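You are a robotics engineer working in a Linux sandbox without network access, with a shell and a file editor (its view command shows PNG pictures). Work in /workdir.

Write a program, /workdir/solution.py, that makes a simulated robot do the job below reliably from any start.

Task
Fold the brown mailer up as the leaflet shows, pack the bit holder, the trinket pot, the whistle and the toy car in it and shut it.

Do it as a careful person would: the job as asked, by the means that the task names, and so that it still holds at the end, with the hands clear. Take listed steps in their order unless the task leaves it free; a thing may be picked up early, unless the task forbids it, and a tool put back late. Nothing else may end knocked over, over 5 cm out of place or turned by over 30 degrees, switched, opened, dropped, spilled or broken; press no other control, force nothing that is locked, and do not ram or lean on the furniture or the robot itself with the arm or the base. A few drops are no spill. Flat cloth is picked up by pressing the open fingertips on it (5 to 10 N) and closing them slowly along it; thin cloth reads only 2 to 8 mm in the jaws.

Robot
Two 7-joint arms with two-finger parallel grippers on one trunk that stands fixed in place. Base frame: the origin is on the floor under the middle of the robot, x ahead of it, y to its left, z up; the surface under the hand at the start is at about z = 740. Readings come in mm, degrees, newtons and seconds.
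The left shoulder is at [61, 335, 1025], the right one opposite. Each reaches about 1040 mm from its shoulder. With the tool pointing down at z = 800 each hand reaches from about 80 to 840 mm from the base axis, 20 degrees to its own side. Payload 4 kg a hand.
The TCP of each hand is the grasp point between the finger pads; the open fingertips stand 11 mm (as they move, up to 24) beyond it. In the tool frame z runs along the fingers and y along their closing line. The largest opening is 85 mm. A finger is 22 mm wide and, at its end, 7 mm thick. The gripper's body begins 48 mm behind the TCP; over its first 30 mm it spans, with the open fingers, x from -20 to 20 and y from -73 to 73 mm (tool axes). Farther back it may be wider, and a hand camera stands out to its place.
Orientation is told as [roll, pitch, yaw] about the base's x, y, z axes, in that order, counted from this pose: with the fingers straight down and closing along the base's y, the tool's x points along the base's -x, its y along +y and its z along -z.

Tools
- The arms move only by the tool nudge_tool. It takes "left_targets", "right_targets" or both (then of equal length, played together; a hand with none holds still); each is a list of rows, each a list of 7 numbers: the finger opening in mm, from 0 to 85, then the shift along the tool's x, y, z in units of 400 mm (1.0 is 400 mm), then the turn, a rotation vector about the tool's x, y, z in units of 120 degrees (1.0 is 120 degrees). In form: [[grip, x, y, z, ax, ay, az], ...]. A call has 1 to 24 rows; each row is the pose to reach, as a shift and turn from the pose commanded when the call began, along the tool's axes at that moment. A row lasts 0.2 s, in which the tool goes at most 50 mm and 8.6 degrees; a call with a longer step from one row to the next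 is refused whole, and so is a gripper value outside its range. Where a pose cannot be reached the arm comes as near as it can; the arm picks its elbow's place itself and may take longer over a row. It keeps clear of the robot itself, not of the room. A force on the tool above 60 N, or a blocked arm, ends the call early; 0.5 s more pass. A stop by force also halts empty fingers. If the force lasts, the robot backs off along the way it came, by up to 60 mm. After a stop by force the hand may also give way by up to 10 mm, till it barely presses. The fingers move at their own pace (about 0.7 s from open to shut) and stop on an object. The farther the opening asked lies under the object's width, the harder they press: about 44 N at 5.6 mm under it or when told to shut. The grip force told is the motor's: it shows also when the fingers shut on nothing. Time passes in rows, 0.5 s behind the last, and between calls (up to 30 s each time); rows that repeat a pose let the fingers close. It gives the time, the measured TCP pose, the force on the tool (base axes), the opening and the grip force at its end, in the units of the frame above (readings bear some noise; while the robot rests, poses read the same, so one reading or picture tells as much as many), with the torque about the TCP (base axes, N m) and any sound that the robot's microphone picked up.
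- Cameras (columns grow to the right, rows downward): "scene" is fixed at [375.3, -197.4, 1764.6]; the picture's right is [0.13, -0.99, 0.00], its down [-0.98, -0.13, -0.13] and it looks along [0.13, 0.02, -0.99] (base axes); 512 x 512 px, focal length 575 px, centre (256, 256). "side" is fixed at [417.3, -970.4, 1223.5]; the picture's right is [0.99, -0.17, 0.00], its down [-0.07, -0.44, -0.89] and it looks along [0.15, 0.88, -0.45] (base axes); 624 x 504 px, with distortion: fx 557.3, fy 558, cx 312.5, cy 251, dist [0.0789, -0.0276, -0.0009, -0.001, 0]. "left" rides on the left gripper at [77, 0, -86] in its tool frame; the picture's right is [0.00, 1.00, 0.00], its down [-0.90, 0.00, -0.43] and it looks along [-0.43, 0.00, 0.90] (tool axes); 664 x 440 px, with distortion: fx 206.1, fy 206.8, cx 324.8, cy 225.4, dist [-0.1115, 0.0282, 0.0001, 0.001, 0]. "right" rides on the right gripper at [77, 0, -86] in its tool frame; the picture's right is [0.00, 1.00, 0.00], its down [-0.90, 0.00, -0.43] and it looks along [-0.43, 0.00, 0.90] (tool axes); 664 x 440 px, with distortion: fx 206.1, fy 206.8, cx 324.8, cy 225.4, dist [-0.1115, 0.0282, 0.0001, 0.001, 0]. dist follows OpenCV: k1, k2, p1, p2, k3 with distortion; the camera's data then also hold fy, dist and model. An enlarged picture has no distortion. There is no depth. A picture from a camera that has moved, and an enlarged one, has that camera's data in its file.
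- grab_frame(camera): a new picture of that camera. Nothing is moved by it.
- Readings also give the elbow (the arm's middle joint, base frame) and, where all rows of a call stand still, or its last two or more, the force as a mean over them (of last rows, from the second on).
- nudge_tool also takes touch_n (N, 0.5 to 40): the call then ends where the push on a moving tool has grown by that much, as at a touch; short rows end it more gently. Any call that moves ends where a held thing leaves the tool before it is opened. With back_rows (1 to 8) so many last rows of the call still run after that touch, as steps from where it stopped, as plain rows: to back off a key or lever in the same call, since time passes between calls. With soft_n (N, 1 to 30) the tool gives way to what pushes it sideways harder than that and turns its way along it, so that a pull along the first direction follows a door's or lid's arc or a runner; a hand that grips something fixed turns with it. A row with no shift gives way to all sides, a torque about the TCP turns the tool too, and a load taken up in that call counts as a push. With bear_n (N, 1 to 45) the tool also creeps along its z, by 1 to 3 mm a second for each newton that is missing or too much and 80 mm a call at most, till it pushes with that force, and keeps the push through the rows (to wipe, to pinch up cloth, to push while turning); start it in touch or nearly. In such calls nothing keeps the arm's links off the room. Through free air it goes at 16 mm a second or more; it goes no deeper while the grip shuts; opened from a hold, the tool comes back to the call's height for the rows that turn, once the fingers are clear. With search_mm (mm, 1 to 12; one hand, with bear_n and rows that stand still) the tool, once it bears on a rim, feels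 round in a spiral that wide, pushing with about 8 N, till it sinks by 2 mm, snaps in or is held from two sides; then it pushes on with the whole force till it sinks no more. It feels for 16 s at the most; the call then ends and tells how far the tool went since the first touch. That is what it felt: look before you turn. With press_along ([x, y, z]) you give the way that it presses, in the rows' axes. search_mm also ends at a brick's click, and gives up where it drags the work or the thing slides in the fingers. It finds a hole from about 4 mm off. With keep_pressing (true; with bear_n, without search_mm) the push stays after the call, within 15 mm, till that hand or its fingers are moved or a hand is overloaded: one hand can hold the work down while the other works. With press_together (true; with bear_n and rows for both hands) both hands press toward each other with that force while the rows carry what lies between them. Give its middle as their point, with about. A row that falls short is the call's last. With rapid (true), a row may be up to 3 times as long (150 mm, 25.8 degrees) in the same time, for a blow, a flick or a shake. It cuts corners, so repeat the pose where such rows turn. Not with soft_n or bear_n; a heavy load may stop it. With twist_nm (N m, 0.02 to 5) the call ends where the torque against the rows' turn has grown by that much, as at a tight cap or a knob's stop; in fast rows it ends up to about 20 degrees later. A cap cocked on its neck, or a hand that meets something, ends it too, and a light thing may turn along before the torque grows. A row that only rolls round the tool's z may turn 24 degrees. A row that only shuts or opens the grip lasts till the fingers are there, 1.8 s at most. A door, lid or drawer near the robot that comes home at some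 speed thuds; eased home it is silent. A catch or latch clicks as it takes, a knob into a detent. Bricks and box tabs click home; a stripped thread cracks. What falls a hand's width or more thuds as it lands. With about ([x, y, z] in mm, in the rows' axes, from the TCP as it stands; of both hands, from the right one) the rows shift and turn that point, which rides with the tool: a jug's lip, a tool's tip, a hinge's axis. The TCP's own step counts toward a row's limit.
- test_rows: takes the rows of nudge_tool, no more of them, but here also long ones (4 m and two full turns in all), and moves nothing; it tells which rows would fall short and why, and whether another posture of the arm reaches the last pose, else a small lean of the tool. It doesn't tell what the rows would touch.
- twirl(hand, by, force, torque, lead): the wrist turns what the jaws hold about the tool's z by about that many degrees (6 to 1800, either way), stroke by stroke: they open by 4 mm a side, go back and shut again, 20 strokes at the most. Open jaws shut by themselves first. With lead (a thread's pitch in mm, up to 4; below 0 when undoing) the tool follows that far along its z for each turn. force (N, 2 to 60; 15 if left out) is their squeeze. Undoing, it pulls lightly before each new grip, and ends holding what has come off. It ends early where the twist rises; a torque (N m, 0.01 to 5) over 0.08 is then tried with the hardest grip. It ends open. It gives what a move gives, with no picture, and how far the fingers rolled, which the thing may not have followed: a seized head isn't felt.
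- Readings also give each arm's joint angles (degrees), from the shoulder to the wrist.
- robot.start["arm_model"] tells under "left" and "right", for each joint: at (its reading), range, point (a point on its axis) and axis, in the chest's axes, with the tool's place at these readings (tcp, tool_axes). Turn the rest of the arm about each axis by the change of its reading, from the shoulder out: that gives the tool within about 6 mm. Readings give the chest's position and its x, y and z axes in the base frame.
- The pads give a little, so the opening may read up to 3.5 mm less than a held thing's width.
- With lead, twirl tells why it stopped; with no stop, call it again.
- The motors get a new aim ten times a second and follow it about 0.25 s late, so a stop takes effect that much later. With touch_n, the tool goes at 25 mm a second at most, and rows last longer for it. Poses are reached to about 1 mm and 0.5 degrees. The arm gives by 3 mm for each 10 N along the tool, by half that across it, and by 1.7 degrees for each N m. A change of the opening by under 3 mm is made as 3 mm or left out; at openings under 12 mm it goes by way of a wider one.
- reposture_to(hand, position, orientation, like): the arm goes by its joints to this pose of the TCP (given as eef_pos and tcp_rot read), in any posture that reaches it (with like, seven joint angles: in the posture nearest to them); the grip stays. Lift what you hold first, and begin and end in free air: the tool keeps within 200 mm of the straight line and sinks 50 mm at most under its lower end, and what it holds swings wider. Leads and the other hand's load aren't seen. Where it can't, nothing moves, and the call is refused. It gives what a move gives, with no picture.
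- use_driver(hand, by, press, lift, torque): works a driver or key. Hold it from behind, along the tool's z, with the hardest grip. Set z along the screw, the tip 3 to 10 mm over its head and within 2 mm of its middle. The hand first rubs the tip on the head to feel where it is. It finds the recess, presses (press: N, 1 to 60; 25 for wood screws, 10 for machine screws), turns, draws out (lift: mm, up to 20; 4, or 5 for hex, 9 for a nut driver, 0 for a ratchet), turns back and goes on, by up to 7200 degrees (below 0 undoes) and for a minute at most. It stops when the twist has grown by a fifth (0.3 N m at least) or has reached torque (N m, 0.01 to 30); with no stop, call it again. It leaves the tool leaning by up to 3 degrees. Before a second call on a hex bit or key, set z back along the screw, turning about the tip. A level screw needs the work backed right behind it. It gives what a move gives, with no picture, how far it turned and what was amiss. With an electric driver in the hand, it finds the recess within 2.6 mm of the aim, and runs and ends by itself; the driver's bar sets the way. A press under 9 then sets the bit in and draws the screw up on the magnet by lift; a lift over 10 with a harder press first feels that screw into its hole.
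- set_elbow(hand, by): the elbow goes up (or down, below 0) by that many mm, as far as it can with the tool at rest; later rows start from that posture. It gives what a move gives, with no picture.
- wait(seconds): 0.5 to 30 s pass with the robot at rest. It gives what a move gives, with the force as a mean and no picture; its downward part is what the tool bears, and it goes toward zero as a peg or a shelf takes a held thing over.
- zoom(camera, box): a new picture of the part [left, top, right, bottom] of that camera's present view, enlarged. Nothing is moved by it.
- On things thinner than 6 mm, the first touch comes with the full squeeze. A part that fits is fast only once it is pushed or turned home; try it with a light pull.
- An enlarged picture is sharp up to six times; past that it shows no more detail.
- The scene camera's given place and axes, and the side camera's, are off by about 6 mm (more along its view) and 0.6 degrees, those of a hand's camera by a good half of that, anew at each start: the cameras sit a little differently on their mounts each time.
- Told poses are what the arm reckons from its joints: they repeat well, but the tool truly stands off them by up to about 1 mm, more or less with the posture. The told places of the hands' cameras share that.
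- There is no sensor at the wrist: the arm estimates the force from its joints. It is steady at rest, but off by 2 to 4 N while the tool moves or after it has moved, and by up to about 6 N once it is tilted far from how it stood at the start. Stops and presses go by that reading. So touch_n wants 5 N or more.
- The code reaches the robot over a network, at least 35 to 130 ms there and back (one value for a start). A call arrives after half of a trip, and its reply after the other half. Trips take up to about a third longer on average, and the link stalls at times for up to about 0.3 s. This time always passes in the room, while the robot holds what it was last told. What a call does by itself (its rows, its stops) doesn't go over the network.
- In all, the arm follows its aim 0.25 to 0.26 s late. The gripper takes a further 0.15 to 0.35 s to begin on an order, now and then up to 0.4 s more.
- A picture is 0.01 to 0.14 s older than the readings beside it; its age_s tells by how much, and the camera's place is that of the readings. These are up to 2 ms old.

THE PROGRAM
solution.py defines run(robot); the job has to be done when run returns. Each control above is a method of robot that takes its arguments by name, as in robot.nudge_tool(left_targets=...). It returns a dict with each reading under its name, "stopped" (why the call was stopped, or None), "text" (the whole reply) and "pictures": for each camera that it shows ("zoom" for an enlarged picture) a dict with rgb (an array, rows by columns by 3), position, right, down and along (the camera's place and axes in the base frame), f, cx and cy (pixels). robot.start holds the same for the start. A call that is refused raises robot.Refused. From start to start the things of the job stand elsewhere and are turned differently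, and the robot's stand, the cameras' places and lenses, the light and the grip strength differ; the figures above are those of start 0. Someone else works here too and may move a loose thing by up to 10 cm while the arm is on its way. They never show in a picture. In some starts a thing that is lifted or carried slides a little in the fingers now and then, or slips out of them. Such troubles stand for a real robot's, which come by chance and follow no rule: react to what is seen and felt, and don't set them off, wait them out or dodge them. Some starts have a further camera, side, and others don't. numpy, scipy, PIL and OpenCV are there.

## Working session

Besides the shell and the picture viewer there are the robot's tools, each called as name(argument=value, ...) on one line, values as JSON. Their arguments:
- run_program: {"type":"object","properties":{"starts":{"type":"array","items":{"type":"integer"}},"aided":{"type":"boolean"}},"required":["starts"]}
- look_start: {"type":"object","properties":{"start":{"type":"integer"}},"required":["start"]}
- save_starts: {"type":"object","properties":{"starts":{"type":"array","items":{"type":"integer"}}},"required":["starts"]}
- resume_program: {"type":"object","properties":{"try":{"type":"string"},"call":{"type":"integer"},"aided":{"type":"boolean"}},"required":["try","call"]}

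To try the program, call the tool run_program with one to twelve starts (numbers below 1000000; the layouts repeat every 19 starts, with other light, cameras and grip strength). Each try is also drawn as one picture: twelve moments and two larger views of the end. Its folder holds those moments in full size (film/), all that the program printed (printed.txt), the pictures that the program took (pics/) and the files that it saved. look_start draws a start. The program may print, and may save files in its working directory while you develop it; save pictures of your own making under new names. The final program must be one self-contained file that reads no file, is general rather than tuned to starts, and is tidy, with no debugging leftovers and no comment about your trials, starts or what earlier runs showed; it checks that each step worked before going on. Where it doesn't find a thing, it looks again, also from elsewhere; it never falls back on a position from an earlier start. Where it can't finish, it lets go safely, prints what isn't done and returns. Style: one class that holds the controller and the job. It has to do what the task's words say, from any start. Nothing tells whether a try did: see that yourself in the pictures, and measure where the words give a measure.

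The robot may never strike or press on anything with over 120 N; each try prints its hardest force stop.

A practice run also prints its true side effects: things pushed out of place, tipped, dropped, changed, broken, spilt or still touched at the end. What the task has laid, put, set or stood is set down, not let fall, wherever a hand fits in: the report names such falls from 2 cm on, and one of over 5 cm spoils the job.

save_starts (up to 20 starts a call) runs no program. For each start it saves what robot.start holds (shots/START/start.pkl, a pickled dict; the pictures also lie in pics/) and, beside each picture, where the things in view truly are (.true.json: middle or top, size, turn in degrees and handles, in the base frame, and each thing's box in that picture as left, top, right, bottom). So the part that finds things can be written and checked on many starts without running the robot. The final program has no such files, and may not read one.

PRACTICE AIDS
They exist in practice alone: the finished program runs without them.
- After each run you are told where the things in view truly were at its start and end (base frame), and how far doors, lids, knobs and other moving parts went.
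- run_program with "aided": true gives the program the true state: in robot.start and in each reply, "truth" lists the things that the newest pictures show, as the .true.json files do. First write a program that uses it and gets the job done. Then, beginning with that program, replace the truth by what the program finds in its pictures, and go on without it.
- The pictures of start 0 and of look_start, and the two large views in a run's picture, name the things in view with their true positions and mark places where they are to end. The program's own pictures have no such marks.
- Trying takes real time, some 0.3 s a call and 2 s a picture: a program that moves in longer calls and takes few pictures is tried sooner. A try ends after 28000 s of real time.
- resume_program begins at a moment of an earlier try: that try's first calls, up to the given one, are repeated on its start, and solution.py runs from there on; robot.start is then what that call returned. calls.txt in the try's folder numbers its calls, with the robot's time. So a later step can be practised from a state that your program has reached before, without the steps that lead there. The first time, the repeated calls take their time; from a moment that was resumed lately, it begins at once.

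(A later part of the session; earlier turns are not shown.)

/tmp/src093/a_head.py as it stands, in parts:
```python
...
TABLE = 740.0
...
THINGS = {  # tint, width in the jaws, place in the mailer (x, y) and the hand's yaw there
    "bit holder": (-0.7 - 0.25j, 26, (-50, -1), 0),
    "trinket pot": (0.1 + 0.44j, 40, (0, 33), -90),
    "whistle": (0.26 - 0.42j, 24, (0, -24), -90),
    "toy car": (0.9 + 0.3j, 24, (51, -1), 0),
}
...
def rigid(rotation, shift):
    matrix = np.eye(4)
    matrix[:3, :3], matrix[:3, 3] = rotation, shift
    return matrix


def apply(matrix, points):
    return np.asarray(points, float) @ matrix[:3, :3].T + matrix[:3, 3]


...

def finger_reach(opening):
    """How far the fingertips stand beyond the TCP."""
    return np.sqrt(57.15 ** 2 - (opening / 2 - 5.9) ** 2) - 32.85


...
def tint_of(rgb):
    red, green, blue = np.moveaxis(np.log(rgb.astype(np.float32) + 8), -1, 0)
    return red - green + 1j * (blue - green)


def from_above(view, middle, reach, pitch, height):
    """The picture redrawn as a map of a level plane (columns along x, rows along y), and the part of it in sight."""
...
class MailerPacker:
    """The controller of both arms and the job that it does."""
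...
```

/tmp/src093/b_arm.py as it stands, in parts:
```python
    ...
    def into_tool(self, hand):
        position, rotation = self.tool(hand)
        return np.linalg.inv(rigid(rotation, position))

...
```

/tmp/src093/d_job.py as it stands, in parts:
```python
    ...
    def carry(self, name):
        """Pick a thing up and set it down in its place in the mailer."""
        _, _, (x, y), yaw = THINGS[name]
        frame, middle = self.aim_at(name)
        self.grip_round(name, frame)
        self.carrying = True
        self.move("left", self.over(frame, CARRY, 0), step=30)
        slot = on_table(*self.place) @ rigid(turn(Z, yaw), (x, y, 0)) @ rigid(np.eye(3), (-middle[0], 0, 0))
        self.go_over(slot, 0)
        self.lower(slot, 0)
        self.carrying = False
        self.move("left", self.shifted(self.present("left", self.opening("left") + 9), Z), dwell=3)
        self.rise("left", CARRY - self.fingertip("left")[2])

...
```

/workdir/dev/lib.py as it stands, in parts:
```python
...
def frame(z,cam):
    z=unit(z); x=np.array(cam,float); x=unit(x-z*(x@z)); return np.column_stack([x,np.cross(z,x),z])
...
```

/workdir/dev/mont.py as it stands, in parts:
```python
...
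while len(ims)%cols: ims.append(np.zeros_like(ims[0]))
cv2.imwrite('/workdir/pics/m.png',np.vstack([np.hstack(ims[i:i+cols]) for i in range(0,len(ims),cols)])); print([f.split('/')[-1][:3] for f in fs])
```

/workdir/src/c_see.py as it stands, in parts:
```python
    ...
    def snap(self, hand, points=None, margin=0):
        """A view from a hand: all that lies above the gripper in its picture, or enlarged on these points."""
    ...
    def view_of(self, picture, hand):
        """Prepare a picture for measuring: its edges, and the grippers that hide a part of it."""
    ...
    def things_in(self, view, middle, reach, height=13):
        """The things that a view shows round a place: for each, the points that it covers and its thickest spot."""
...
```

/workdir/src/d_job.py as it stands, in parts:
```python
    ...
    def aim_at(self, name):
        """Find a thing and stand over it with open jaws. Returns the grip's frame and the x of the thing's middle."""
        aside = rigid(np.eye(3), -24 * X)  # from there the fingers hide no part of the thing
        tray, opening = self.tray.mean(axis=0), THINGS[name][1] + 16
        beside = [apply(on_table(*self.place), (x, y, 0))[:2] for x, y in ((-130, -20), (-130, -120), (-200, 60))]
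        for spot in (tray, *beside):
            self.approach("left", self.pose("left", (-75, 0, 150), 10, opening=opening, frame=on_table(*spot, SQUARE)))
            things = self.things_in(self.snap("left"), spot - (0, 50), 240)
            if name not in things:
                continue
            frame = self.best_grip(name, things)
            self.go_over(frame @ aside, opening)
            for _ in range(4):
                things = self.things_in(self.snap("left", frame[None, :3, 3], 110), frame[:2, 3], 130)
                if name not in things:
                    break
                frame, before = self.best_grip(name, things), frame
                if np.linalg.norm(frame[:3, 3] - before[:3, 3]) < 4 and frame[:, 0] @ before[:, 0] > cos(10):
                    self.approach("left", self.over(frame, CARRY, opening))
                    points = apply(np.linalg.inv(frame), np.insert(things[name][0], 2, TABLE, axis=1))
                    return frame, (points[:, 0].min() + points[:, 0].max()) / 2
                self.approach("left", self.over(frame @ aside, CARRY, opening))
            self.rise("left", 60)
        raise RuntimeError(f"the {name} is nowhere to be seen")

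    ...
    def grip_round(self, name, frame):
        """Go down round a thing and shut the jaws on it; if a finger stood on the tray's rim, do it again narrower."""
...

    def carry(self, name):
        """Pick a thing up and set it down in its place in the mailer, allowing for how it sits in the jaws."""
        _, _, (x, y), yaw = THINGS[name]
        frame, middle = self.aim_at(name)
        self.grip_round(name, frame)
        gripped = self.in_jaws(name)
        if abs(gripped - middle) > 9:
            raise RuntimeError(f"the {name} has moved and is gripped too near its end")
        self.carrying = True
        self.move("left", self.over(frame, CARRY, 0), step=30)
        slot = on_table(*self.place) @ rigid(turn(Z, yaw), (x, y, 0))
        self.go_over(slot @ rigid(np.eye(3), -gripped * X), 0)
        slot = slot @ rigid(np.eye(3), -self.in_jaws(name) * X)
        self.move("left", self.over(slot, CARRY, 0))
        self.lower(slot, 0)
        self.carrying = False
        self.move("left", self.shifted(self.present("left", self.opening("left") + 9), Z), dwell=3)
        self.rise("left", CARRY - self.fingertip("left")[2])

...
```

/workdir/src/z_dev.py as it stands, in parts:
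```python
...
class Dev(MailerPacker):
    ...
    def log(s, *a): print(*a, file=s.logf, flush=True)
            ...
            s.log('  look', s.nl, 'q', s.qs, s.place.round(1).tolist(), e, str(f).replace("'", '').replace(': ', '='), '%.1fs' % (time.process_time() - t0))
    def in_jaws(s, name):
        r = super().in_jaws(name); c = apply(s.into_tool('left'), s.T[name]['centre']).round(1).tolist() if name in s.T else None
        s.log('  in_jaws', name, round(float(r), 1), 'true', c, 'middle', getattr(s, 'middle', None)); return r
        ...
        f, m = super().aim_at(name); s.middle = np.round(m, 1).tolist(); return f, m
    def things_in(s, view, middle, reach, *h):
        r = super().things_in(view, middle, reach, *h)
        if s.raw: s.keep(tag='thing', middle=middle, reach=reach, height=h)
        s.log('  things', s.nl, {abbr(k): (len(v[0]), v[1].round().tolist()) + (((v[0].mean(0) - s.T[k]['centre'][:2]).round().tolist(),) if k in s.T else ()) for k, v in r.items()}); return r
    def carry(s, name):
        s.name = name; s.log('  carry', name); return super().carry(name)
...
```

resume_program(try="094_start19005", call=408, aided=true)

```text
start 19005: the program ran to its end; ended at 926 s after 194 calls; force stops 0; side effects: none; picture: runs/096_start19005/film.png
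truly, at the start (base frame, mm): brown mailer middle [327.0, -187.0, 741.0], turned -96.0 degrees; bit holder middle [382.0, 170.0, 753.0], turned -86.0 degrees; brown mailer inside top [331.0, -187.0, 743.0], turned -96.0 degrees; trinket pot middle [481.0, 157.0, 753.0], turned -79.0 degrees; whistle middle [430.0, 193.0, 752.0], turned -94.0 degrees; toy car middle [541.0, 184.0, 754.0], turned -83.0 degrees; order tray middle [456.0, 177.0, 746.0], turned -89.0 degrees; brown mailer back wall middle [417.0, -195.0, 741.0], turned to -0.0 degrees (shut 90.0, open 0.0); brown mailer left back ear middle [428.0, -74.0, 741.0], turned to 0.0 degrees (shut 90.0, open 0.0); brown mailer lid middle [506.0, -204.0, 741.0], turned to -0.0 degrees (shut 90.0, open 0.0); brown mailer left lid wing middle [518.0, -96.0, 741.0], turned to 0.0 degrees (shut 90.0, open 0.0); brown mailer left outer wall middle [340.0, -60.0, 741.0], turned to 0.0 degrees (shut 90.0, open 0.0); brown mailer left wall top middle [343.0, -27.0, 741.0], turned to 0.0 degrees (shut 90.0, open 0.0); brown mailer tuck flap middle [590.0, -213.0, 741.0], turned to -0.0 degrees (shut 90.0, open 0.0); brown mailer left inner wall middle [346.0, 4.0, 741.0], turned to 0.0 degrees (shut 90.0, open 0.0); brown mailer right back ear middle [404.0, -317.0, 741.0], turned to 0.0 degrees (shut 90.0, open 0.0)
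truly, at the end (base frame, mm): brown mailer middle [446.0, -120.0, 741.0], turned -95.0 degrees; bit holder middle [451.0, -65.0, 752.0], turned -95.0 degrees; brown mailer inside top [450.0, -120.0, 743.0], turned -95.0 degrees; trinket pot middle [486.0, -120.0, 752.0], turned 143.0 degrees; whistle middle [440.0, -116.0, 760.0], turned -172.0 degrees; toy car middle [442.0, -162.0, 753.0], turned -96.0 degrees; brown mailer left wall top middle [455.0, -25.0, 800.0], turned to 83.3 degrees (shut 90.0, open 0.0); brown mailer right wall top middle [438.0, -214.0, 800.0], turned to 84.0 degrees (shut 90.0, open 0.0); brown mailer right outer wall middle [438.0, -218.0, 771.0], turned to 89.5 degrees (shut 90.0, open 0.0); brown mailer left outer wall middle [455.0, -21.0, 771.0], turned to 89.6 degrees (shut 90.0, open 0.0); brown mailer left lid wing middle [454.0, -33.0, 776.0], turned to 90.3 degrees (shut 90.0, open 0.0); brown mailer right front ear middle [404.0, -211.0, 770.0], turned to 89.5 degrees (shut 90.0, open 0.0); brown mailer right lid wing middle [439.0, -206.0, 776.0], turned to 91.5 degrees (shut 90.0, open 0.0); brown mailer left inner wall middle [454.0, -29.0, 772.0], turned to 95.9 degrees (shut 90.0, open 0.0); brown mailer right inner wall middle [439.0, -211.0, 772.0], turned to 95.3 degrees (shut 90.0, open 0.0); brown mailer left front ear middle [420.0, -22.0, 770.0], turned to 89.5 degrees (shut 90.0, open 0.0)
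truly, parts that move: brown mailer back wall turns from 90 (shut) to 0 (open) degrees: -0 at the start, -0 to 138.7 on the way, 91.2 at the end; brown mailer left back ear turns from 90 (shut) to 0 (open) degrees: 0 at the start, -8.2 to 128.9 on the way, 89.6 at the end; brown mailer lid turns from 90 (shut) to 0 (open) degrees: -0 at the start, -68 to 91 on the way, 91 at the end; brown mailer left lid wing turns from 90 (shut) to 0 (open) degrees: 0 at the start, -1 to 155.9 on the way, 90.3 at the end; brown mailer left outer wall turns from 90 (shut) to 0 (open) degrees: 0 at the start, 0 to 101 on the way, 89.6 at the end; brown mailer left wall top turns from 90 (shut) to 0 (open) degrees: 0 at the start, 0 to 96.4 on the way, 83.3 at the end; brown mailer tuck flap turns from 90 (shut) to 0 (open) degrees: -0 at the start, -0 to 111.4 on the way, 88.5 at the end; brown mailer left inner wall turns from 90 (shut) to 0 (open) degrees: 0 at the start, 0 to 109.6 on the way, 95.9 at the end
A move was cut short: the bit holder has moved and is gripped too near its end
  (call 13 )
A move was cut short: the bit holder has moved and is gripped too near its end
  (call 30 )
A move was cut short: the whistle has moved and is gripped too near its end
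  (call 70 )
A move was cut short: the toy car has moved and is gripped too near its end
  (call 111 )
FAILED packing the four things calls 0 140
The mailer is folded, packed and shut.
elbow 33 at 60 calls 192
```

```bash
cd /workdir; grep -n "in_jaws\|OFFSET\|LETGO\|packed\|carry [a-z]* *[a-z]*$" runs/096_start19005/log.txt | sed 's/#.*//' | cut -c1-160; ls runs/096_start19005/pics | grep png | tr '\n' ' '
```

```text
5:  packed []
6:  carry bit holder
12:  OFFSET bit holder 28
19:  in_jaws bit holder -21.0 true [-27.9, 0.7, 18.6] middle -0.1
20:LETGO RuntimeError: the bit holder has moved and is gripped too near its end
28:  packed []
29:  carry bit holder
35:  OFFSET bit holder -7
42:  in_jaws bit holder 11.0 true [7.4, -0.4, 18.9] middle -0.2
43:LETGO RuntimeError: the bit holder has moved and is gripped too near its end
51:  packed []
52:  carry trinket pot
58:  OFFSET trinket pot 12
65:  in_jaws trinket pot -6.0 true [-12.4, 0.6, 17.6] middle -0.3
69:  in_jaws trinket pot -8.0 true [-13.0, 0.7, 17.0] middle -0.3
80:  packed ['trinket pot']
81:  carry whistle
87:  OFFSET whistle -12
94:  in_jaws whistle 4.7 true [-0.5, 1.1, 18.9] middle -12.9
95:LETGO RuntimeError: the whistle has moved and is gripped too near its end
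103:  packed ['trinket pot']
104:  carry whistle
110:  OFFSET whistle 6
117:  in_jaws whistle -12.9 true [-18.4, 1.9, 18.8] middle -13.4
121:  in_jaws whistle -1.9 true [-17.7, 2.2, 29.8] middle -13.4
133:  packed ['trinket pot', 'whistle']
134:  carry toy car
140:  OFFSET toy car -25
147:  in_jaws toy car 28.8 true [23.8, 0.2, 16.9] middle 0.0
148:LETGO RuntimeError: the toy car has moved and is gripped too near its end
156:  packed ['trinket pot', 'whistle']
157:  carry toy car
163:  OFFSET toy car 7
170:  in_jaws toy car 1.4 true [-8.8, -0.0, 20.0] middle -0.1
174:  in_jaws toy car 0.5 true [-8.5, 0.3, 19.9] middle -0.1
185:  packed ['toy car', 'trinket pot', 'whistle']
190:  packed ['toy car', 'trinket pot', 'whistle']
191:  carry bit holder
202:  in_jaws bit holder 5.1 true [0.1, -0.4, 19.3] middle 0.1
206:  in_jaws bit holder 5.7 true [0.5, -0.2, 18.8] middle 0.1
217:  packed ['bit holder', 'toy car', 'trinket pot', 'whistle']
245:  packed []
458_left.png 459_right.png 460_zoom.png 461_zoom.png 463_zoom.png 465_zoom.png 472_zoom.png 477_zoom.png 478_zoom.png 481_zoom.png 483_zoom.png 490_zoom.png 495_zoom.png 496_zoom.png 498_zoom.png 500_zoom.png 507_zoom.png 510_zoom.png 519_zoom.png 520_zoom.png 522_zoom.png 524_zoom.png 531_zoom.png 536_zoom.png 537_zoom.png 539_zoom.png 541_zoom.png 548_zoom.png 552_zoom.png 561_zoom.png 562_zoom.png 564_zoom.png 566_zoom.png 573_zoom.png 578_zoom.png 579_zoom.png 581_zoom.png 583_zoom.png 591_zoom.png 594_zoom.png 602_zoom.png 603_zoom.png 604_zoom.png 605_zoom.png 607_zoom.png 609_zoom.png 615_zoom.png 618_zoom.png 627_zoom.png 628_zoom.png 631_zoom.png 632_zoom.png 637_zoom.png 638_zoom.png 654_zoom.png 655_zoom.png 656_zoom.png 657_zoom.png 
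```

```bash
cd /workdir; cat > dev/pick.py <<'E'
import sys,glob,cv2,numpy as np
run,cols,size=sys.argv[1],int(sys.argv[2]),int(sys.argv[3])
ims=[]
for n in sys.argv[4:]:
    f=glob.glob(f'/workdir/runs/{run}/pics/{n}_*.png')[0]
    im=cv2.imread(f); k=size/max(im.shape[:2]); im=cv2.resize(im,None,fx=k,fy=k,interpolation=cv2.INTER_AREA)
    c=np.zeros((size*2//3+2,size,3),np.uint8); h,w=min(im.shape[0],c.shape[0]),im.shape[1]; c[:h,:w]=im[:h]
    cv2.putText(c,n,(3,14),0,.5,(0,255,255),1); ims.append(c)
while len(ims)%cols: ims.append(np.zeros_like(ims[0]))
cv2.imwrite('/workdir/pics/m.png',np.vstack([np.hstack(ims[i:i+cols]) for i in range(0,len(ims),cols)]))
E
python3 dev/pick.py 096_start19005 4 400 472 490 507 510 531 548 552 573 591 594 615 618; sed -n 108,133p runs/096_start19005/log.txt | sed 's/#.*//' | cut -c1-170
```

```text
  things 20 {'BH': (1506, [383.0, 172.0], [1.0, 1.0]), 'whistle': (723, [433.0, 181.0], [3.0, -4.0]), 'TC': (1437, [541.0, 184.0], [-1.0, -2.0])}
[81] 779 aim_at L(-299.6,-40.4,87.7|-1,-1,1|40)  <whistle tool [-10.8, 2.9, 98.2] box [-311.0, -43.0, 12.0] yaw -92.0 tilt 0> 
  OFFSET whistle 6
[82] 779 aim2 L(-292.7,-41.2,88.1|-0,-2,1|40)  <whistle tool [-17.9, 1.8, 98.6] box [-311.0, -43.0, 12.0] yaw -92.0 tilt 0> 
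[83] 781 lower L(-293.1,-42.0,41.8|0,-2,1|40)  <whistle tool [-17.5, 1.3, 52.3] box [-311.0, -43.0, 12.0] yaw -92.0 tilt 0> 
[84] 784 lower L(-293.6,-41.0,3.9|0,-1,2|40)  <whistle tool [-16.9, 2.4, 14.4] box [-311.0, -43.0, 12.0] yaw -92.0 tilt 0> stopped in row 10 (left hand): the force on the
[85] 784 grip_round L(-291.6,-41.5,7.5|-0,-0,1|40)  <whistle tool [-18.9, 2.0, 18.0] box [-311.0, -43.0, 12.0] yaw -92.0 tilt 0> 
[86] 786 grip_round L(-292.1,-41.6,7.8|-0,-1,0|24)  <whistle tool [-18.4, 1.9, 18.8] box [-311.0, -43.0, 13.0] yaw -91.0 tilt 0> 
  things 21 {'BH': (1468, [385.0, 167.0], [3.0, -3.0]), 'whistle': (730, [433.0, 177.0], [3.0, -10.0])}
  in_jaws whistle -12.9 true [-18.4, 1.9, 18.8] middle -13.4
[88] 787 carry L(-292.0,-42.2,87.9|-0,-1,2|24)  <whistle tool [-18.5, 2.4, 19.9] box [-311.0, -44.0, 92.0] yaw -91.0 tilt 0> 
[89] 791 go_over L(0.9,-38.9,86.8|-1,-1,1|24)  <whistle tool [-17.7, 2.2, 30.8] box [-1.0, -21.0, 80.0] yaw -177.0 tilt 13> 
  things 22 {'whistle': (715, [400.0, -118.0], [-19.0, -1.0])}
  in_jaws whistle -1.9 true [-17.7, 2.2, 29.8] middle -13.4
[91] 792 carry L(0.4,-26.6,88.7|0,-2,2|24)  <whistle tool [-18.4, 1.9, 30.8] box [-1.0, -8.0, 82.0] yaw -177.0 tilt 13> 
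[92] 793 lower L(-0.3,-25.6,42.9|-0,-1,2|24)  <whistle tool [-18.2, 2.3, 30.0] box [-3.0, -7.0, 37.0] yaw -177.0 tilt 13> 
[93] 796 lower L(-0.9,-26.2,18.0|0,-2,4|24) box=(446,-119,-95,0) <whistle tool [-20.8, 3.9, 22.1] box [-5.0, -5.0, 20.0] yaw -172.0 tilt 21> stopped in row 8 (left hand):
[94] 797 carry L(0.5,-26.3,19.3|0,-1,2|32)  <whistle tool [-20.8, 5.3, 22.8] box [-5.0, -5.0, 20.0] yaw -172.0 tilt 21> 
[95] 799 carry L(0.7,-26.5,87.2|-1,-2,1|32)  <whistle tool [-20.8, 5.7, 90.7] box [-5.0, -5.0, 20.0] yaw -172.0 tilt 21> 
[96] 800 retire L(0.9,-25.5,144.9|0,-1,0|32)  <whistle tool [-19.5, 6.1, 148.3] box [-5.0, -5.0, 20.0] yaw -172.0 tilt 21> 
[97] 803 retire L(-200.0,-15.5,165.3|1,-1,1|0)  <whistle tool [133.1, -10.0, 227.8] box [-5.0, -5.0, 20.0] yaw -172.0 tilt 21> 
[98] 805 reposture L(-200.4,-15.6,165.8|0,-1,1|0)  <whistle tool [133.6, -10.3, 228.1] box [-5.0, -5.0, 20.0] yaw -172.0 tilt 21> 
  look 23 q [0.6] [446.4, -119.9, -95.3] err [0.9, 0.5, -0.3] {} 0.5s
  things 23 {'TP': (1700, [486.0, -121.0], [-1.0, -1.0]), 'whistle': (1306, [432.0, -122.0], [-3.0, -8.0])}
  things 23 {'TP': (1691, [486.0, -121.0], [-0.0, -1.0]), 'whistle': (1310, [434.0, -117.0], [-1.0, -1.0])}
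  packed ['trinket pot', 'whistle']
```

View /workdir/pics/m.png

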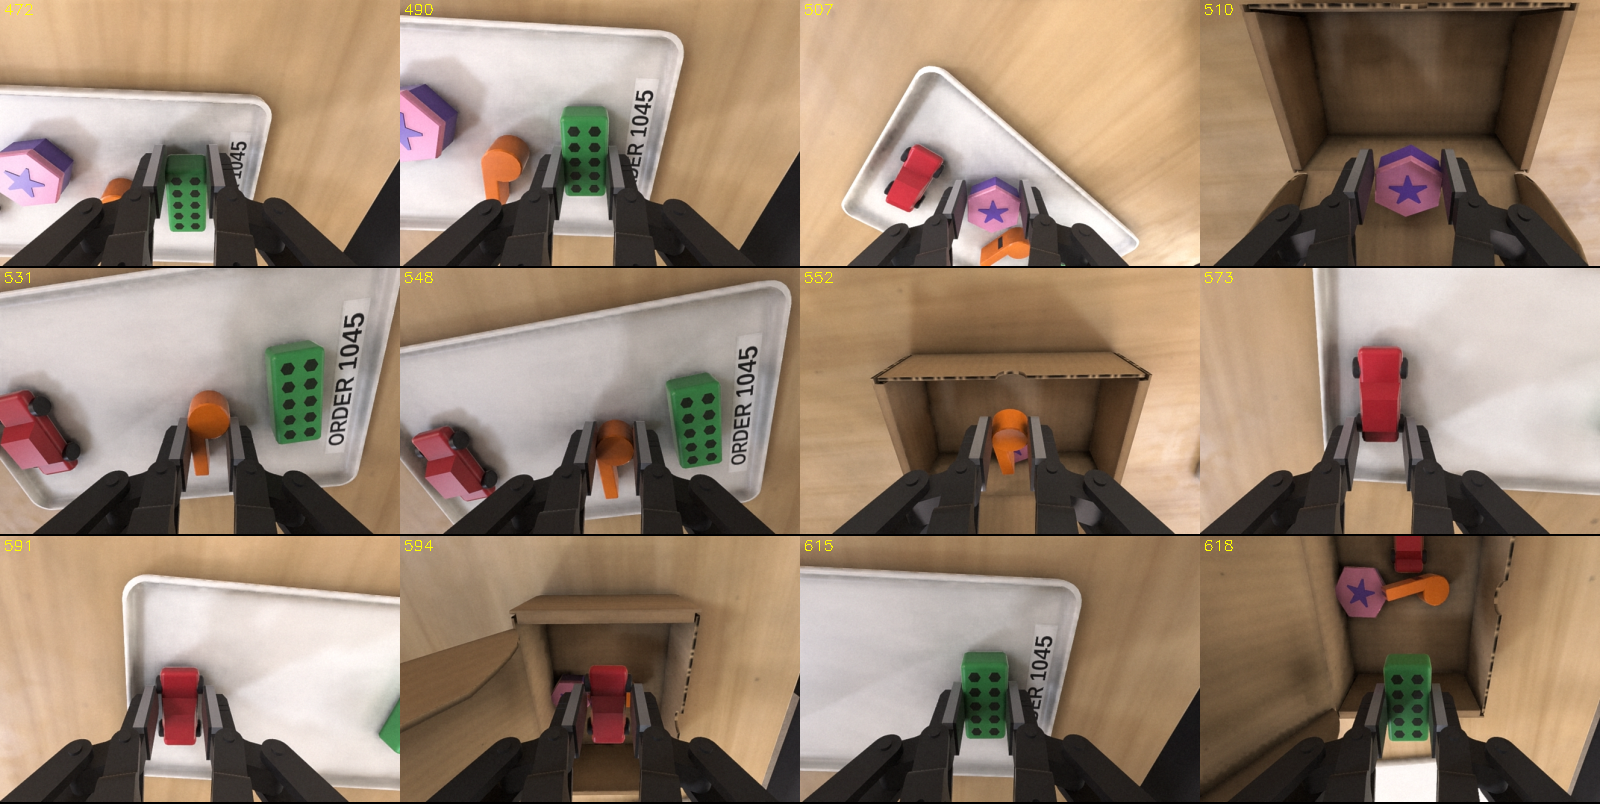

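```bash
cd /workdir; cp /tmp/src093/c_see.py src/c_see.py; cp /tmp/src093/d_job.py src/d_job.py; cmp src/a_head.py /tmp/src093/a_head.py; python3 - <<'E'
p='src/a_head.py'; t=open(p).read()
t=t.replace('''def finger_reach(opening):''','''def middle_along(frame, points):
    """Where, along a frame's x, the middle between the two ends of a patch on the table lies."""
    along = (points - frame[:2, 3]) @ frame[:2, 0]
    return (along.min() + along.max()) / 2


def finger_reach(opening):''')
open(p,'w').write(t)
p='src/d_job.py'; t=open(p).read()
old='''                    points = apply(np.linalg.inv(frame), np.insert(things[name][0], 2, TABLE, axis=1))
                    return frame, (points.min(axis=0) + points.max(axis=0)) / 2
'''
assert old in t
t=t.replace(old,'''                    return frame, middle_along(frame, things[name][0])
''')
old='''    def carry(self, name):'''
t=t.replace(old,'''    def check_grip(self, name, frame, middle):
        """Look between the fingers: a thing that was moved at the last moment may be held by its very end."""
        view = {**self.snap("left", frame[None, :3, 3], 70), "screens": []}
        things = self.things_in(view, frame[:2, 3], 70)
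        if name not in things or abs(middle_along(frame, things[name][0]) - middle) > 10:
            raise RuntimeError(f"the {name} does not sit right in the jaws")

'''+old)
t=t.replace('''        self.grip_round(name, frame)
''','''        self.grip_round(name, frame)
        self.check_grip(name, frame, middle)
''')
t=t.replace("rigid(np.eye(3), (-middle[0], 0, 0))","rigid(np.eye(3), -middle * X)")
open(p,'w').write(t)
p='src/z_dev.py'; t=open(p).read()
a=t.index("    def in_jaws(s, name):"); b=t.index("    def things_in(s, view")
t=t[:a]+'''    def check_grip(s, name, frame, middle):
        try: super().check_grip(name, frame, middle)
        finally:
            c = apply(s.into_tool('left'), s.T[name]['centre']).round(1).tolist() if name in s.T else None
            s.log('  check_grip', name, 'off', round(float(middle_along(frame, s.last[name][0]) - middle), 1) if name in s.last else None, 'true', c, 'middle', round(float(middle), 1))
'''+t[b:]
t=t.replace("r = super().things_in(view, middle, reach, *h)","r = s.last = super().things_in(view, middle, reach, *h)")
open(p,'w').write(t)
E
diff /tmp/src093/d_job.py src/d_job.py; python3 dev/mk.py 094_start19005 57 "$(sed "s/PLAN/{'bit holder':[28,-14],'trinket pot':[14],'whistle':[-14],'toy car':[-25,14]}/" dev/off.txt)"
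```

```text
497,498c497
<                     points = apply(np.linalg.inv(frame), np.insert(things[name][0], 2, TABLE, axis=1))
<                     return frame, (points.min(axis=0) + points.max(axis=0)) / 2
---
>                     return frame, middle_along(frame, things[name][0])
526a526,532
>     def check_grip(self, name, frame, middle):
>         """Look between the fingers: a thing that was moved at the last moment may be held by its very end."""
>         view = {**self.snap("left", frame[None, :3, 3], 70), "screens": []}
>         things = self.things_in(view, frame[:2, 3], 70)
>         if name not in things or abs(middle_along(frame, things[name][0]) - middle) > 10:
>             raise RuntimeError(f"the {name} does not sit right in the jaws")
> 
531a538
>         self.check_grip(name, frame, middle)
534c541
<         slot = on_table(*self.place) @ rigid(turn(Z, yaw), (x, y, 0)) @ rigid(np.eye(3), (-middle[0], 0, 0))
---
>         slot = on_table(*self.place) @ rigid(turn(Z, yaw), (x, y, 0)) @ rigid(np.eye(3), -middle * X)
```

resume_program(try="094_start19005", call=408, aided=true)

```text
start 19005: the program ran to its end; ended at 1002 s after 244 calls; force stops 0; side effects: none; picture: runs/097_start19005/film.png
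truly, at the start (base frame, mm): brown mailer middle [327.0, -187.0, 741.0], turned -96.0 degrees; bit holder middle [382.0, 170.0, 753.0], turned -86.0 degrees; brown mailer inside top [331.0, -187.0, 743.0], turned -96.0 degrees; trinket pot middle [481.0, 157.0, 753.0], turned -79.0 degrees; whistle middle [430.0, 193.0, 752.0], turned -94.0 degrees; toy car middle [541.0, 184.0, 754.0], turned -83.0 degrees; order tray middle [456.0, 177.0, 746.0], turned -89.0 degrees; brown mailer back wall middle [417.0, -195.0, 741.0], turned to -0.0 degrees (shut 90.0, open 0.0); brown mailer left back ear middle [428.0, -74.0, 741.0], turned to 0.0 degrees (shut 90.0, open 0.0); brown mailer lid middle [506.0, -204.0, 741.0], turned to -0.0 degrees (shut 90.0, open 0.0); brown mailer left lid wing middle [518.0, -96.0, 741.0], turned to 0.0 degrees (shut 90.0, open 0.0); brown mailer left outer wall middle [340.0, -60.0, 741.0], turned to 0.0 degrees (shut 90.0, open 0.0); brown mailer left wall top middle [343.0, -27.0, 741.0], turned to 0.0 degrees (shut 90.0, open 0.0); brown mailer tuck flap middle [590.0, -213.0, 741.0], turned to -0.0 degrees (shut 90.0, open 0.0); brown mailer left inner wall middle [346.0, 4.0, 741.0], turned to 0.0 degrees (shut 90.0, open 0.0); brown mailer right back ear middle [404.0, -317.0, 741.0], turned to 0.0 degrees (shut 90.0, open 0.0)
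truly, at the end (base frame, mm): brown mailer middle [445.0, -120.0, 741.0], turned -95.0 degrees; bit holder middle [448.0, -71.0, 752.0], turned -96.0 degrees; brown mailer inside top [449.0, -120.0, 743.0], turned -95.0 degrees; trinket pot middle [476.0, -123.0, 752.0], turned 133.0 degrees; whistle middle [421.0, -117.0, 751.0], turned 179.0 degrees; toy car middle [439.0, -171.0, 753.0], turned -95.0 degrees; brown mailer left wall top middle [453.0, -25.0, 800.0], turned to 83.3 degrees (shut 90.0, open 0.0); brown mailer right wall top middle [437.0, -215.0, 800.0], turned to 84.0 degrees (shut 90.0, open 0.0); brown mailer right outer wall middle [436.0, -218.0, 771.0], turned to 89.5 degrees (shut 90.0, open 0.0); brown mailer left outer wall middle [453.0, -22.0, 771.0], turned to 89.6 degrees (shut 90.0, open 0.0); brown mailer left lid wing middle [452.0, -34.0, 776.0], turned to 90.3 degrees (shut 90.0, open 0.0); brown mailer right front ear middle [402.0, -212.0, 770.0], turned to 89.5 degrees (shut 90.0, open 0.0); brown mailer right lid wing middle [437.0, -206.0, 776.0], turned to 91.5 degrees (shut 90.0, open 0.0); brown mailer left inner wall middle [453.0, -29.0, 772.0], turned to 95.9 degrees (shut 90.0, open 0.0); brown mailer right inner wall middle [437.0, -211.0, 772.0], turned to 95.3 degrees (shut 90.0, open 0.0); brown mailer right back ear middle [470.0, -218.0, 769.0], turned to 89.6 degrees (shut 90.0, open 0.0)
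truly, parts that move: brown mailer back wall turns from 90 (shut) to 0 (open) degrees: -0 at the start, -0 to 91.1 on the way, 91.1 at the end; brown mailer left back ear turns from 90 (shut) to 0 (open) degrees: 0 at the start, 0 to 90 on the way, 89.6 at the end; brown mailer lid turns from 90 (shut) to 0 (open) degrees: -0 at the start, -31.8 to 91.1 on the way, 91.1 at the end; brown mailer left lid wing turns from 90 (shut) to 0 (open) degrees: 0 at the start, 0 to 90.3 on the way, 90.3 at the end; brown mailer left outer wall turns from 90 (shut) to 0 (open) degrees: 0 at the start, 0 to 90.4 on the way, 89.6 at the end; brown mailer left wall top turns from 90 (shut) to 0 (open) degrees: 0 at the start, 0 to 83.3 on the way, 83.3 at the end; brown mailer tuck flap turns from 90 (shut) to 0 (open) degrees: -0 at the start, -0 to 111.7 on the way, 88.4 at the end; brown mailer left inner wall turns from 90 (shut) to 0 (open) degrees: 0 at the start, 0 to 95.9 on the way, 95.9 at the end
A move was cut short: the bit holder does not sit right in the jaws
  (call 13 )
A move was cut short: the bit holder does not sit right in the jaws
  (call 30 )
A move was cut short: the trinket pot is not in the jaws
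  (call 46 )
A move was cut short: the whistle is not in the jaws
  (call 81 )
A move was cut short: the fingers do not get down round the whistle
  (call 95 )
A move was cut short: the toy car does not sit right in the jaws
  (call 111 )
A move was cut short: the toy car does not sit right in the jaws
  (call 128 )
FAILED packing the four things calls 0 134
A move was cut short: the whistle does not sit right in the jaws
  (call 166 )
The mailer is folded, packed and shut.
elbow 26 at 195 calls 242
```

```bash
cd /workdir; grep -n "check_grip\|OFFSET\|LETGO\|packed\|carry [a-z]* *[a-z]*$" runs/097_start19005/log.txt | sed 's/#.*//' | cut -c1-160; awk '/carry whistle/{n++} n>=2' runs/097_start19005/log.txt | sed 's/#.*//' | grep -i "whistle" | cut -c1-190 | head -70
```

```text
5:  packed []
6:  carry bit holder
12:  OFFSET bit holder 28
19:  check_grip bit holder off -22.9 true [-26.4, 0.1, 19.2] middle 0.2
20:LETGO RuntimeError: the bit holder does not sit right in the jaws
28:  packed []
29:  carry bit holder
35:  OFFSET bit holder -14
42:  check_grip bit holder off 14.3 true [14.5, -0.1, 19.1] middle -0.1
43:LETGO RuntimeError: the bit holder does not sit right in the jaws
51:  packed []
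52:  carry trinket pot
58:  OFFSET trinket pot 14
64:LETGO RuntimeError: the trinket pot is not in the jaws
71:  packed []
72:  carry trinket pot
83:  check_grip trinket pot off -0.0 true [1.3, 0.3, 18.3] middle -0.1
95:  packed ['trinket pot']
96:  carry whistle
102:  OFFSET whistle -14
108:LETGO RuntimeError: the whistle is not in the jaws
116:  packed ['trinket pot']
117:  carry whistle
126:LETGO RuntimeError: the fingers do not get down round the whistle
133:  packed ['trinket pot']
134:  carry toy car
140:  OFFSET toy car -25
147:  check_grip toy car off 25.7 true [25.6, 0.8, 17.3] middle 0.6
148:LETGO RuntimeError: the toy car does not sit right in the jaws
156:  packed ['trinket pot']
157:  carry toy car
163:  OFFSET toy car 14
170:  check_grip toy car off -12.2 true [-15.1, 0.6, 19.6] middle 0.4
171:LETGO RuntimeError: the toy car does not sit right in the jaws
179:  packed ['trinket pot']
184:  packed ['trinket pot']
185:  carry bit holder
196:  check_grip bit holder off -0.1 true [0.8, 0.2, 18.4] middle -0.1
208:  packed ['bit holder', 'trinket pot']
209:  carry whistle
220:  check_grip whistle off 20.9 true [-11.0, 4.7, 19.1] middle -13.2
221:LETGO RuntimeError: the whistle does not sit right in the jaws
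229:  packed ['bit holder', 'trinket pot']
230:  carry whistle
243:  check_grip whistle off 2.0 true [-11.4, 1.7, 18.7] middle -13.2
255:  packed ['bit holder', 'trinket pot', 'whistle']
256:  carry toy car
267:  check_grip toy car off 1.3 true [-0.1, 0.4, 19.6] middle 0.9
279:  packed ['bit holder', 'toy car', 'trinket pot', 'whistle']
307:  packed []
  carry whistle
[88] 798 aim_at L(-365.1,-23.0,148.1|-0,-1,2|40)  <whistle tool [34.6, 31.3, 167.2] box [-302.0, -48.0, 12.0] yaw -98.0 tilt 0> 
  things 20 {'BH': (1541, [384.0, 170.0], [0.0, 0.0]), 'whistle': (640, [424.0, 172.0], [2.0, -6.0]), 'TC': (1273, [541.0, 184.0], [-0.0, -1.0])}
[90] 801 go_over L(-312.0,-36.2,88.3|-1,-1,1|40)  <whistle tool [13.6, 6.1, 98.8] box [-302.0, -48.0, 12.0] yaw -98.0 tilt 0> 
  things 21 {'BH': (1469, [384.0, 171.0], [1.0, 1.0]), 'whistle': (734, [426.0, 174.0], [4.0, -4.0]), 'TC': (938, [539.0, 177.0], [-2.0, -9.0])}
[92] 802 aim_at L(-290.8,-46.7,88.4|0,-0,2|40)  <whistle tool [-9.8, 6.3, 98.9] box [-302.0, -48.0, 12.0] yaw -98.0 tilt 0> 
[93] 803 lower L(-291.5,-46.5,41.2|-1,0,2|40)  <whistle tool [-8.9, 5.9, 51.8] box [-302.0, -48.0, 12.0] yaw -98.0 tilt 0> 
[94] 805 lower L(-291.3,-46.4,15.4|-1,0,1|40)  <whistle tool [-9.2, 6.2, 26.0] box [-302.0, -48.0, 12.0] yaw -98.0 tilt 0> stopped in row 8 (left hand): the force on the tool changed by as m
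[95] 808 grip_round L(-290.7,-46.1,13.2|-0,-1,1|68)  <whistle tool [-9.6, 6.8, 18.0] box [-302.0, -48.0, 12.0] yaw -98.0 tilt 0> 
LETGO RuntimeError: the fingers do not get down round the whistle
[96] 810 let_go L(-290.5,-46.9,82.2|-0,-1,2|68)  <whistle tool [-10.1, 6.7, 87.0] box [-302.0, -48.0, 12.0] yaw -98.0 tilt 0> 
[97] 811 retire L(-290.4,-46.3,146.4|-0,-1,0|68)  <whistle tool [-9.9, 8.1, 151.1] box [-302.0, -48.0, 12.0] yaw -98.0 tilt 0> 
[98] 813 retire L(-200.5,-15.3,163.8|0,-2,0|0)  <whistle tool [-147.1, 31.2, 132.9] box [-302.0, -48.0, 12.0] yaw -98.0 tilt 0> 
  things 23 {'BH': (1582, [376.0, 170.0], [1.0, 0.0]), 'whistle': (634, [425.0, 173.0], [3.0, -6.0]), 'TC': (1280, [541.0, 184.0], [0.0, -1.0])}
  things 24 {'whistle': (1077, [429.0, 178.0], [6.0, -2.0]), 'TC': (1223, [542.0, 183.0], [1.0, -1.0])}
  things 27 {'BH': (1578, [375.0, 170.0], [0.0, -0.0]), 'whistle': (627, [424.0, 172.0], [2.0, -6.0]), 'TC': (1267, [541.0, 184.0], [-0.0, -0.0])}
  things 28 {'whistle': (1079, [429.0, 177.0], [6.0, -2.0]), 'TC': (1216, [542.0, 183.0], [1.0, -0.0])}
  things 32 {'BH': (1581, [375.0, 170.0], [0.0, 0.0]), 'whistle': (645, [424.0, 172.0], [2.0, -6.0]), 'TC': (1288, [541.0, 184.0], [0.0, -1.0])}
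  things 33 {'BH': (1500, [375.0, 170.0], [0.0, 0.0]), 'whistle': (744, [426.0, 174.0], [4.0, -4.0])}
  things 34 {'BH': (1632, [376.0, 170.0], [1.0, 1.0]), 'whistle': (861, [426.0, 174.0], [3.0, -5.0])}
  carry whistle
[157] 882 aim_at L(-366.9,-22.7,151.0|1,0,2|40)  <whistle tool [37.2, 30.3, 170.2] box [-302.0, -48.0, 12.0] yaw -98.0 tilt 0> 
  things 36 {'whistle': (617, [424.0, 172.0], [3.0, -6.0]), 'TC': (1281, [542.0, 184.0], [0.0, -1.0])}
[159] 884 go_over L(-311.3,-37.6,86.8|1,-2,1|40)  <whistle tool [12.3, 6.2, 97.2] box [-302.0, -48.0, 12.0] yaw -98.0 tilt 0> 
  things 37 {'whistle': (728, [425.0, 173.0], [3.0, -4.0]), 'TC': (1158, [540.0, 182.0], [-1.0, -4.0])}
[161] 885 aim_at L(-291.0,-46.4,88.6|-1,-0,1|40)  <whistle tool [-10.4, 4.6, 99.1] box [-302.0, -48.0, 12.0] yaw -98.0 tilt 0> 
[162] 886 lower L(-291.6,-46.1,42.1|-0,-1,1|40)  <whistle tool [-9.4, 5.2, 52.6] box [-302.0, -48.0, 12.0] yaw -98.0 tilt 0> 
[163] 889 lower L(-291.2,-45.9,3.6|-1,-1,3|40)  <whistle tool [-9.8, 5.5, 14.1] box [-302.0, -48.0, 12.0] yaw -98.0 tilt 0> stopped in row 10 (left hand): the force on the tool changed by as
[164] 890 grip_round L(-290.0,-46.0,7.1|-0,-1,0|40)  <whistle tool [-10.9, 5.7, 17.6] box [-302.0, -48.0, 12.0] yaw -98.0 tilt 0> 
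[165] 892 grip_round L(-290.4,-46.0,8.1|-0,-2,2|24)  <whistle tool [-11.0, 4.7, 19.1] box [-302.0, -47.0, 13.0] yaw -97.0 tilt 0> 
  things 38 {'whistle': (347, [422.0, 163.0], [-3.0, -20.0])}
  check_grip whistle off 20.9 true [-11.0, 4.7, 19.1] middle -13.2
LETGO RuntimeError: the whistle does not sit right in the jaws
[167] 894 let_go L(-290.4,-46.0,10.0|-0,-2,1|43)  <whistle tool [-11.0, 4.7, 20.1] box [-302.0, -47.0, 12.0] yaw -97.0 tilt 0> 
[168] 895 let_go L(-290.7,-46.2,80.3|-1,-0,0|43)  <whistle tool [-10.7, 4.9, 90.4] box [-302.0, -47.0, 12.0] yaw -97.0 tilt 0> 
[169] 896 retire L(-290.6,-46.0,144.3|1,-1,0|43)  <whistle tool [-10.6, 5.6, 154.4] box [-302.0, -47.0, 12.0] yaw -97.0 tilt 0> 
[170] 897 retire L(-199.5,-14.3,165.4|0,-0,-0|0)  <whistle tool [-148.5, 31.0, 134.2] box [-302.0, -47.0, 12.0] yaw -97.0 tilt 0> 
  carry whistle
[173] 900 aim_at L(-366.3,-20.7,149.1|-0,-1,0|40)  <whistle tool [35.9, 32.1, 168.4] box [-302.0, -47.0, 12.0] yaw -97.0 tilt 0> 
  things 40 {'whistle': (624, [425.0, 172.0], [2.0, -6.0]), 'TC': (1279, [541.0, 184.0], [0.0, -1.0])}
[175] 902 go_over L(-310.8,-39.1,87.1|1,-0,1|40)  <whistle tool [10.9, 4.5, 97.6] box [-302.0, -47.0, 12.0] yaw -97.0 tilt 0> 
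  things 41 {'whistle': (733, [426.0, 174.0], [3.0, -4.0]), 'TC': (1193, [540.0, 182.0], [-1.0, -4.0])}
[177] 904 aim_at L(-314.9,-42.6,88.7|1,-1,0|40)  <whistle tool [12.8, 2.7, 99.3] box [-302.0, -47.0, 12.0] yaw -97.0 tilt 0> 
  things 42 {'whistle': (719, [426.0, 174.0], [3.0, -4.0]), 'TC': (1303, [541.0, 183.0], [-1.0, -3.0])}
[179] 905 aim_at L(-291.3,-46.6,87.4|-1,-1,1|40)  <whistle tool [-11.0, 0.9, 97.9] box [-302.0, -47.0, 12.0] yaw -97.0 tilt 0> 
[180] 906 lower L(-291.4,-45.6,42.0|-1,-1,1|40)  <whistle tool [-10.7, 2.0, 52.5] box [-302.0, -47.0, 12.0] yaw -97.0 tilt 0> 
[181] 909 lower L(-290.8,-45.5,3.9|1,-0,3|40)  <whistle tool [-11.4, 2.4, 14.4] box [-302.0, -47.0, 12.0] yaw -97.0 tilt 0> stopped in row 10 (left hand): the force on the tool changed by as
[182] 910 grip_round L(-290.9,-45.8,7.4|1,-1,1|40)  <whistle tool [-11.2, 2.0, 17.9] box [-302.0, -47.0, 12.0] yaw -97.0 tilt 0> 
[183] 911 grip_round L(-290.7,-46.1,7.7|0,-1,1|24)  <whistle tool [-11.4, 1.7, 18.7] box [-302.0, -47.0, 13.0] yaw -96.0 tilt 0> 
  things 43 {'whistle': (855, [427.0, 171.0], [3.0, -6.0])}
  check_grip whistle off 2.0 true [-11.4, 1.7, 18.7] middle -13.2
[185] 913 carry L(-291.1,-46.4,88.0|0,-1,1|24)  <whistle tool [-11.1, 1.4, 19.0] box [-302.0, -47.0, 93.0] yaw -96.0 tilt 0> 
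[186] 916 go_over L(0.7,-37.9,86.9|-1,-1,0|24)  <whistle tool [-11.8, 1.6, 18.9] box [-1.0, -26.0, 92.0] yaw 179.0 tilt 1> 
[187] 918 lower L(-1.0,-35.7,41.9|0,-0,2|24)  <whistle tool [-11.5, 1.2, 18.9] box [-2.0, -24.0, 47.0] yaw 179.0 tilt 0> 
[188] 920 lower L(-0.5,-36.1,6.5|0,-1,1|24)  <whistle tool [-10.9, 1.5, 18.5] box [-2.0, -25.0, 12.0] yaw 179.0 tilt 0> stopped in row 10 (left hand): the force on the tool changed by as muc
[189] 922 carry L(-0.1,-36.4,8.2|-1,-0,0|33)  <whistle tool [-11.2, 2.0, 20.5] box [-2.0, -25.0, 11.0] yaw 179.0 tilt 0> 
[190] 923 carry L(-0.5,-36.1,88.2|0,-2,1|33)  <whistle tool [-10.9, 1.8, 100.5] box [-2.0, -25.0, 11.0] yaw 179.0 tilt 0> 
[191] 924 retire L(-0.7,-36.5,145.1|0,-1,0|33)  <whistle tool [-11.3, 1.8, 157.4] box [-2.0, -25.0, 11.0] yaw 179.0 tilt 0> 
[192] 927 retire L(-200.0,-15.4,165.5|2,-0,2|0)  <whistle tool [132.5, 9.3, 237.3] box [-2.0, -25.0, 11.0] yaw 179.0 tilt 0> 
  things 44 {'BH': (1519, [448.0, -74.0], [1.0, -2.0]), 'TP': (1775, [476.0, -123.0], [0.0, -0.0]), 'whistle': (1261, [414.0, -119.0], [-2.0, -4.0])}
  things 44 {'BH': (1689, [448.0, -70.0], [0.0, 1.0]), 'TP': (1788, [475.0, -122.0], [-0.0, 1.0]), 'whistle': (1246, [413.0, -120.0], [-2.0, -5.0])}
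  packed ['bit holder', 'trinket pot', 'whistle']
  things 48 {'BH': (1516, [448.0, -73.0], [-0.0, -2.0]), 'TP': (1790, [476.0, -123.0], [-0.0, -0.0]), 'whistle': (1275, [413.0, -119.0], [-2.0, -4.0]), 'TC': (1411, [438.0, -170.0], [-0.0, 1
  things 48 {'BH': (1699, [448.0, -71.0], [0.0, 0.0]), 'TP': (1787, [475.0, -122.0], [-0.0, 1.0]), 'whistle': (1253, [414.0, -120.0], [-2.0, -5.0]), 'TC': (1191, [439.0, -167.0], [-0.0, 2.0]
  packed ['bit holder', 'toy car', 'trinket pot', 'whistle']
```

```bash
cd /workdir; cat > dev/cls.py <<'E'
"""cls.py RUN:LOOK ... : picture from above and colour classes for saved thing-looks"""
import sys,pickle,cv2,numpy as np,types
src=''.join(open('/workdir/src/'+f).read() for f in ('a_head.py','b_arm.py','c_see.py','d_job.py'))
M=types.ModuleType('m'); exec(src,M.__dict__)
def load(a):
    run,n=a.split(':'); d=pickle.load(open(f'/workdir/runs/{run}/look{int(n):03d}.pkl','rb'))
    s=M.MailerPacker.__new__(M.MailerPacker); st=d['state']; s.readings=d['readings']; s.place=np.array(st['place']); s.angles=st['angles']
    s.mount={h:np.array(m) for h,m in st['mount'].items()}; s.card_tint=st['card_tint']; s.leaflet=np.array(st['leaflet']); s.tray=np.array(st['tray'])
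    v=d['views'][-1]; v=s.view_of({**v,'rgb':cv2.imdecode(v['rgb'],1)[...,::-1].copy()},v['hand'])
    if d['reach']==70: v['screens']=[]
    return s,v,d
if __name__=='__main__':
    out=[]
    for a in sys.argv[1:]:
        s,v,d=load(a); im,shown=M.from_above(v,np.array(d['middle']),70,1,13)
        tints=np.array([*(t for t,*_ in M.THINGS.values()),*M.BACKGROUND])+s.card_tint[v['hand']]
        near=np.argmin(abs(M.tint_of(im)[...,None]-tints),axis=2)
        pal=np.array([(0,200,0),(255,120,255),(255,140,0),(220,0,0),(230,230,230),(120,90,50),(200,170,110)],np.uint8)
        out.append(np.vstack([im,pal[near]*shown[...,None]]))
    cv2.imwrite('/workdir/pics/m.png',cv2.resize(np.hstack(out),None,fx=2.5,fy=2.5,interpolation=cv2.INTER_NEAREST)[...,::-1])
E
python3 dev/cls.py 097_start19005:38 097_start19005:43 097_start19005:37 096_start19005:21
```

```text
(no output)
```

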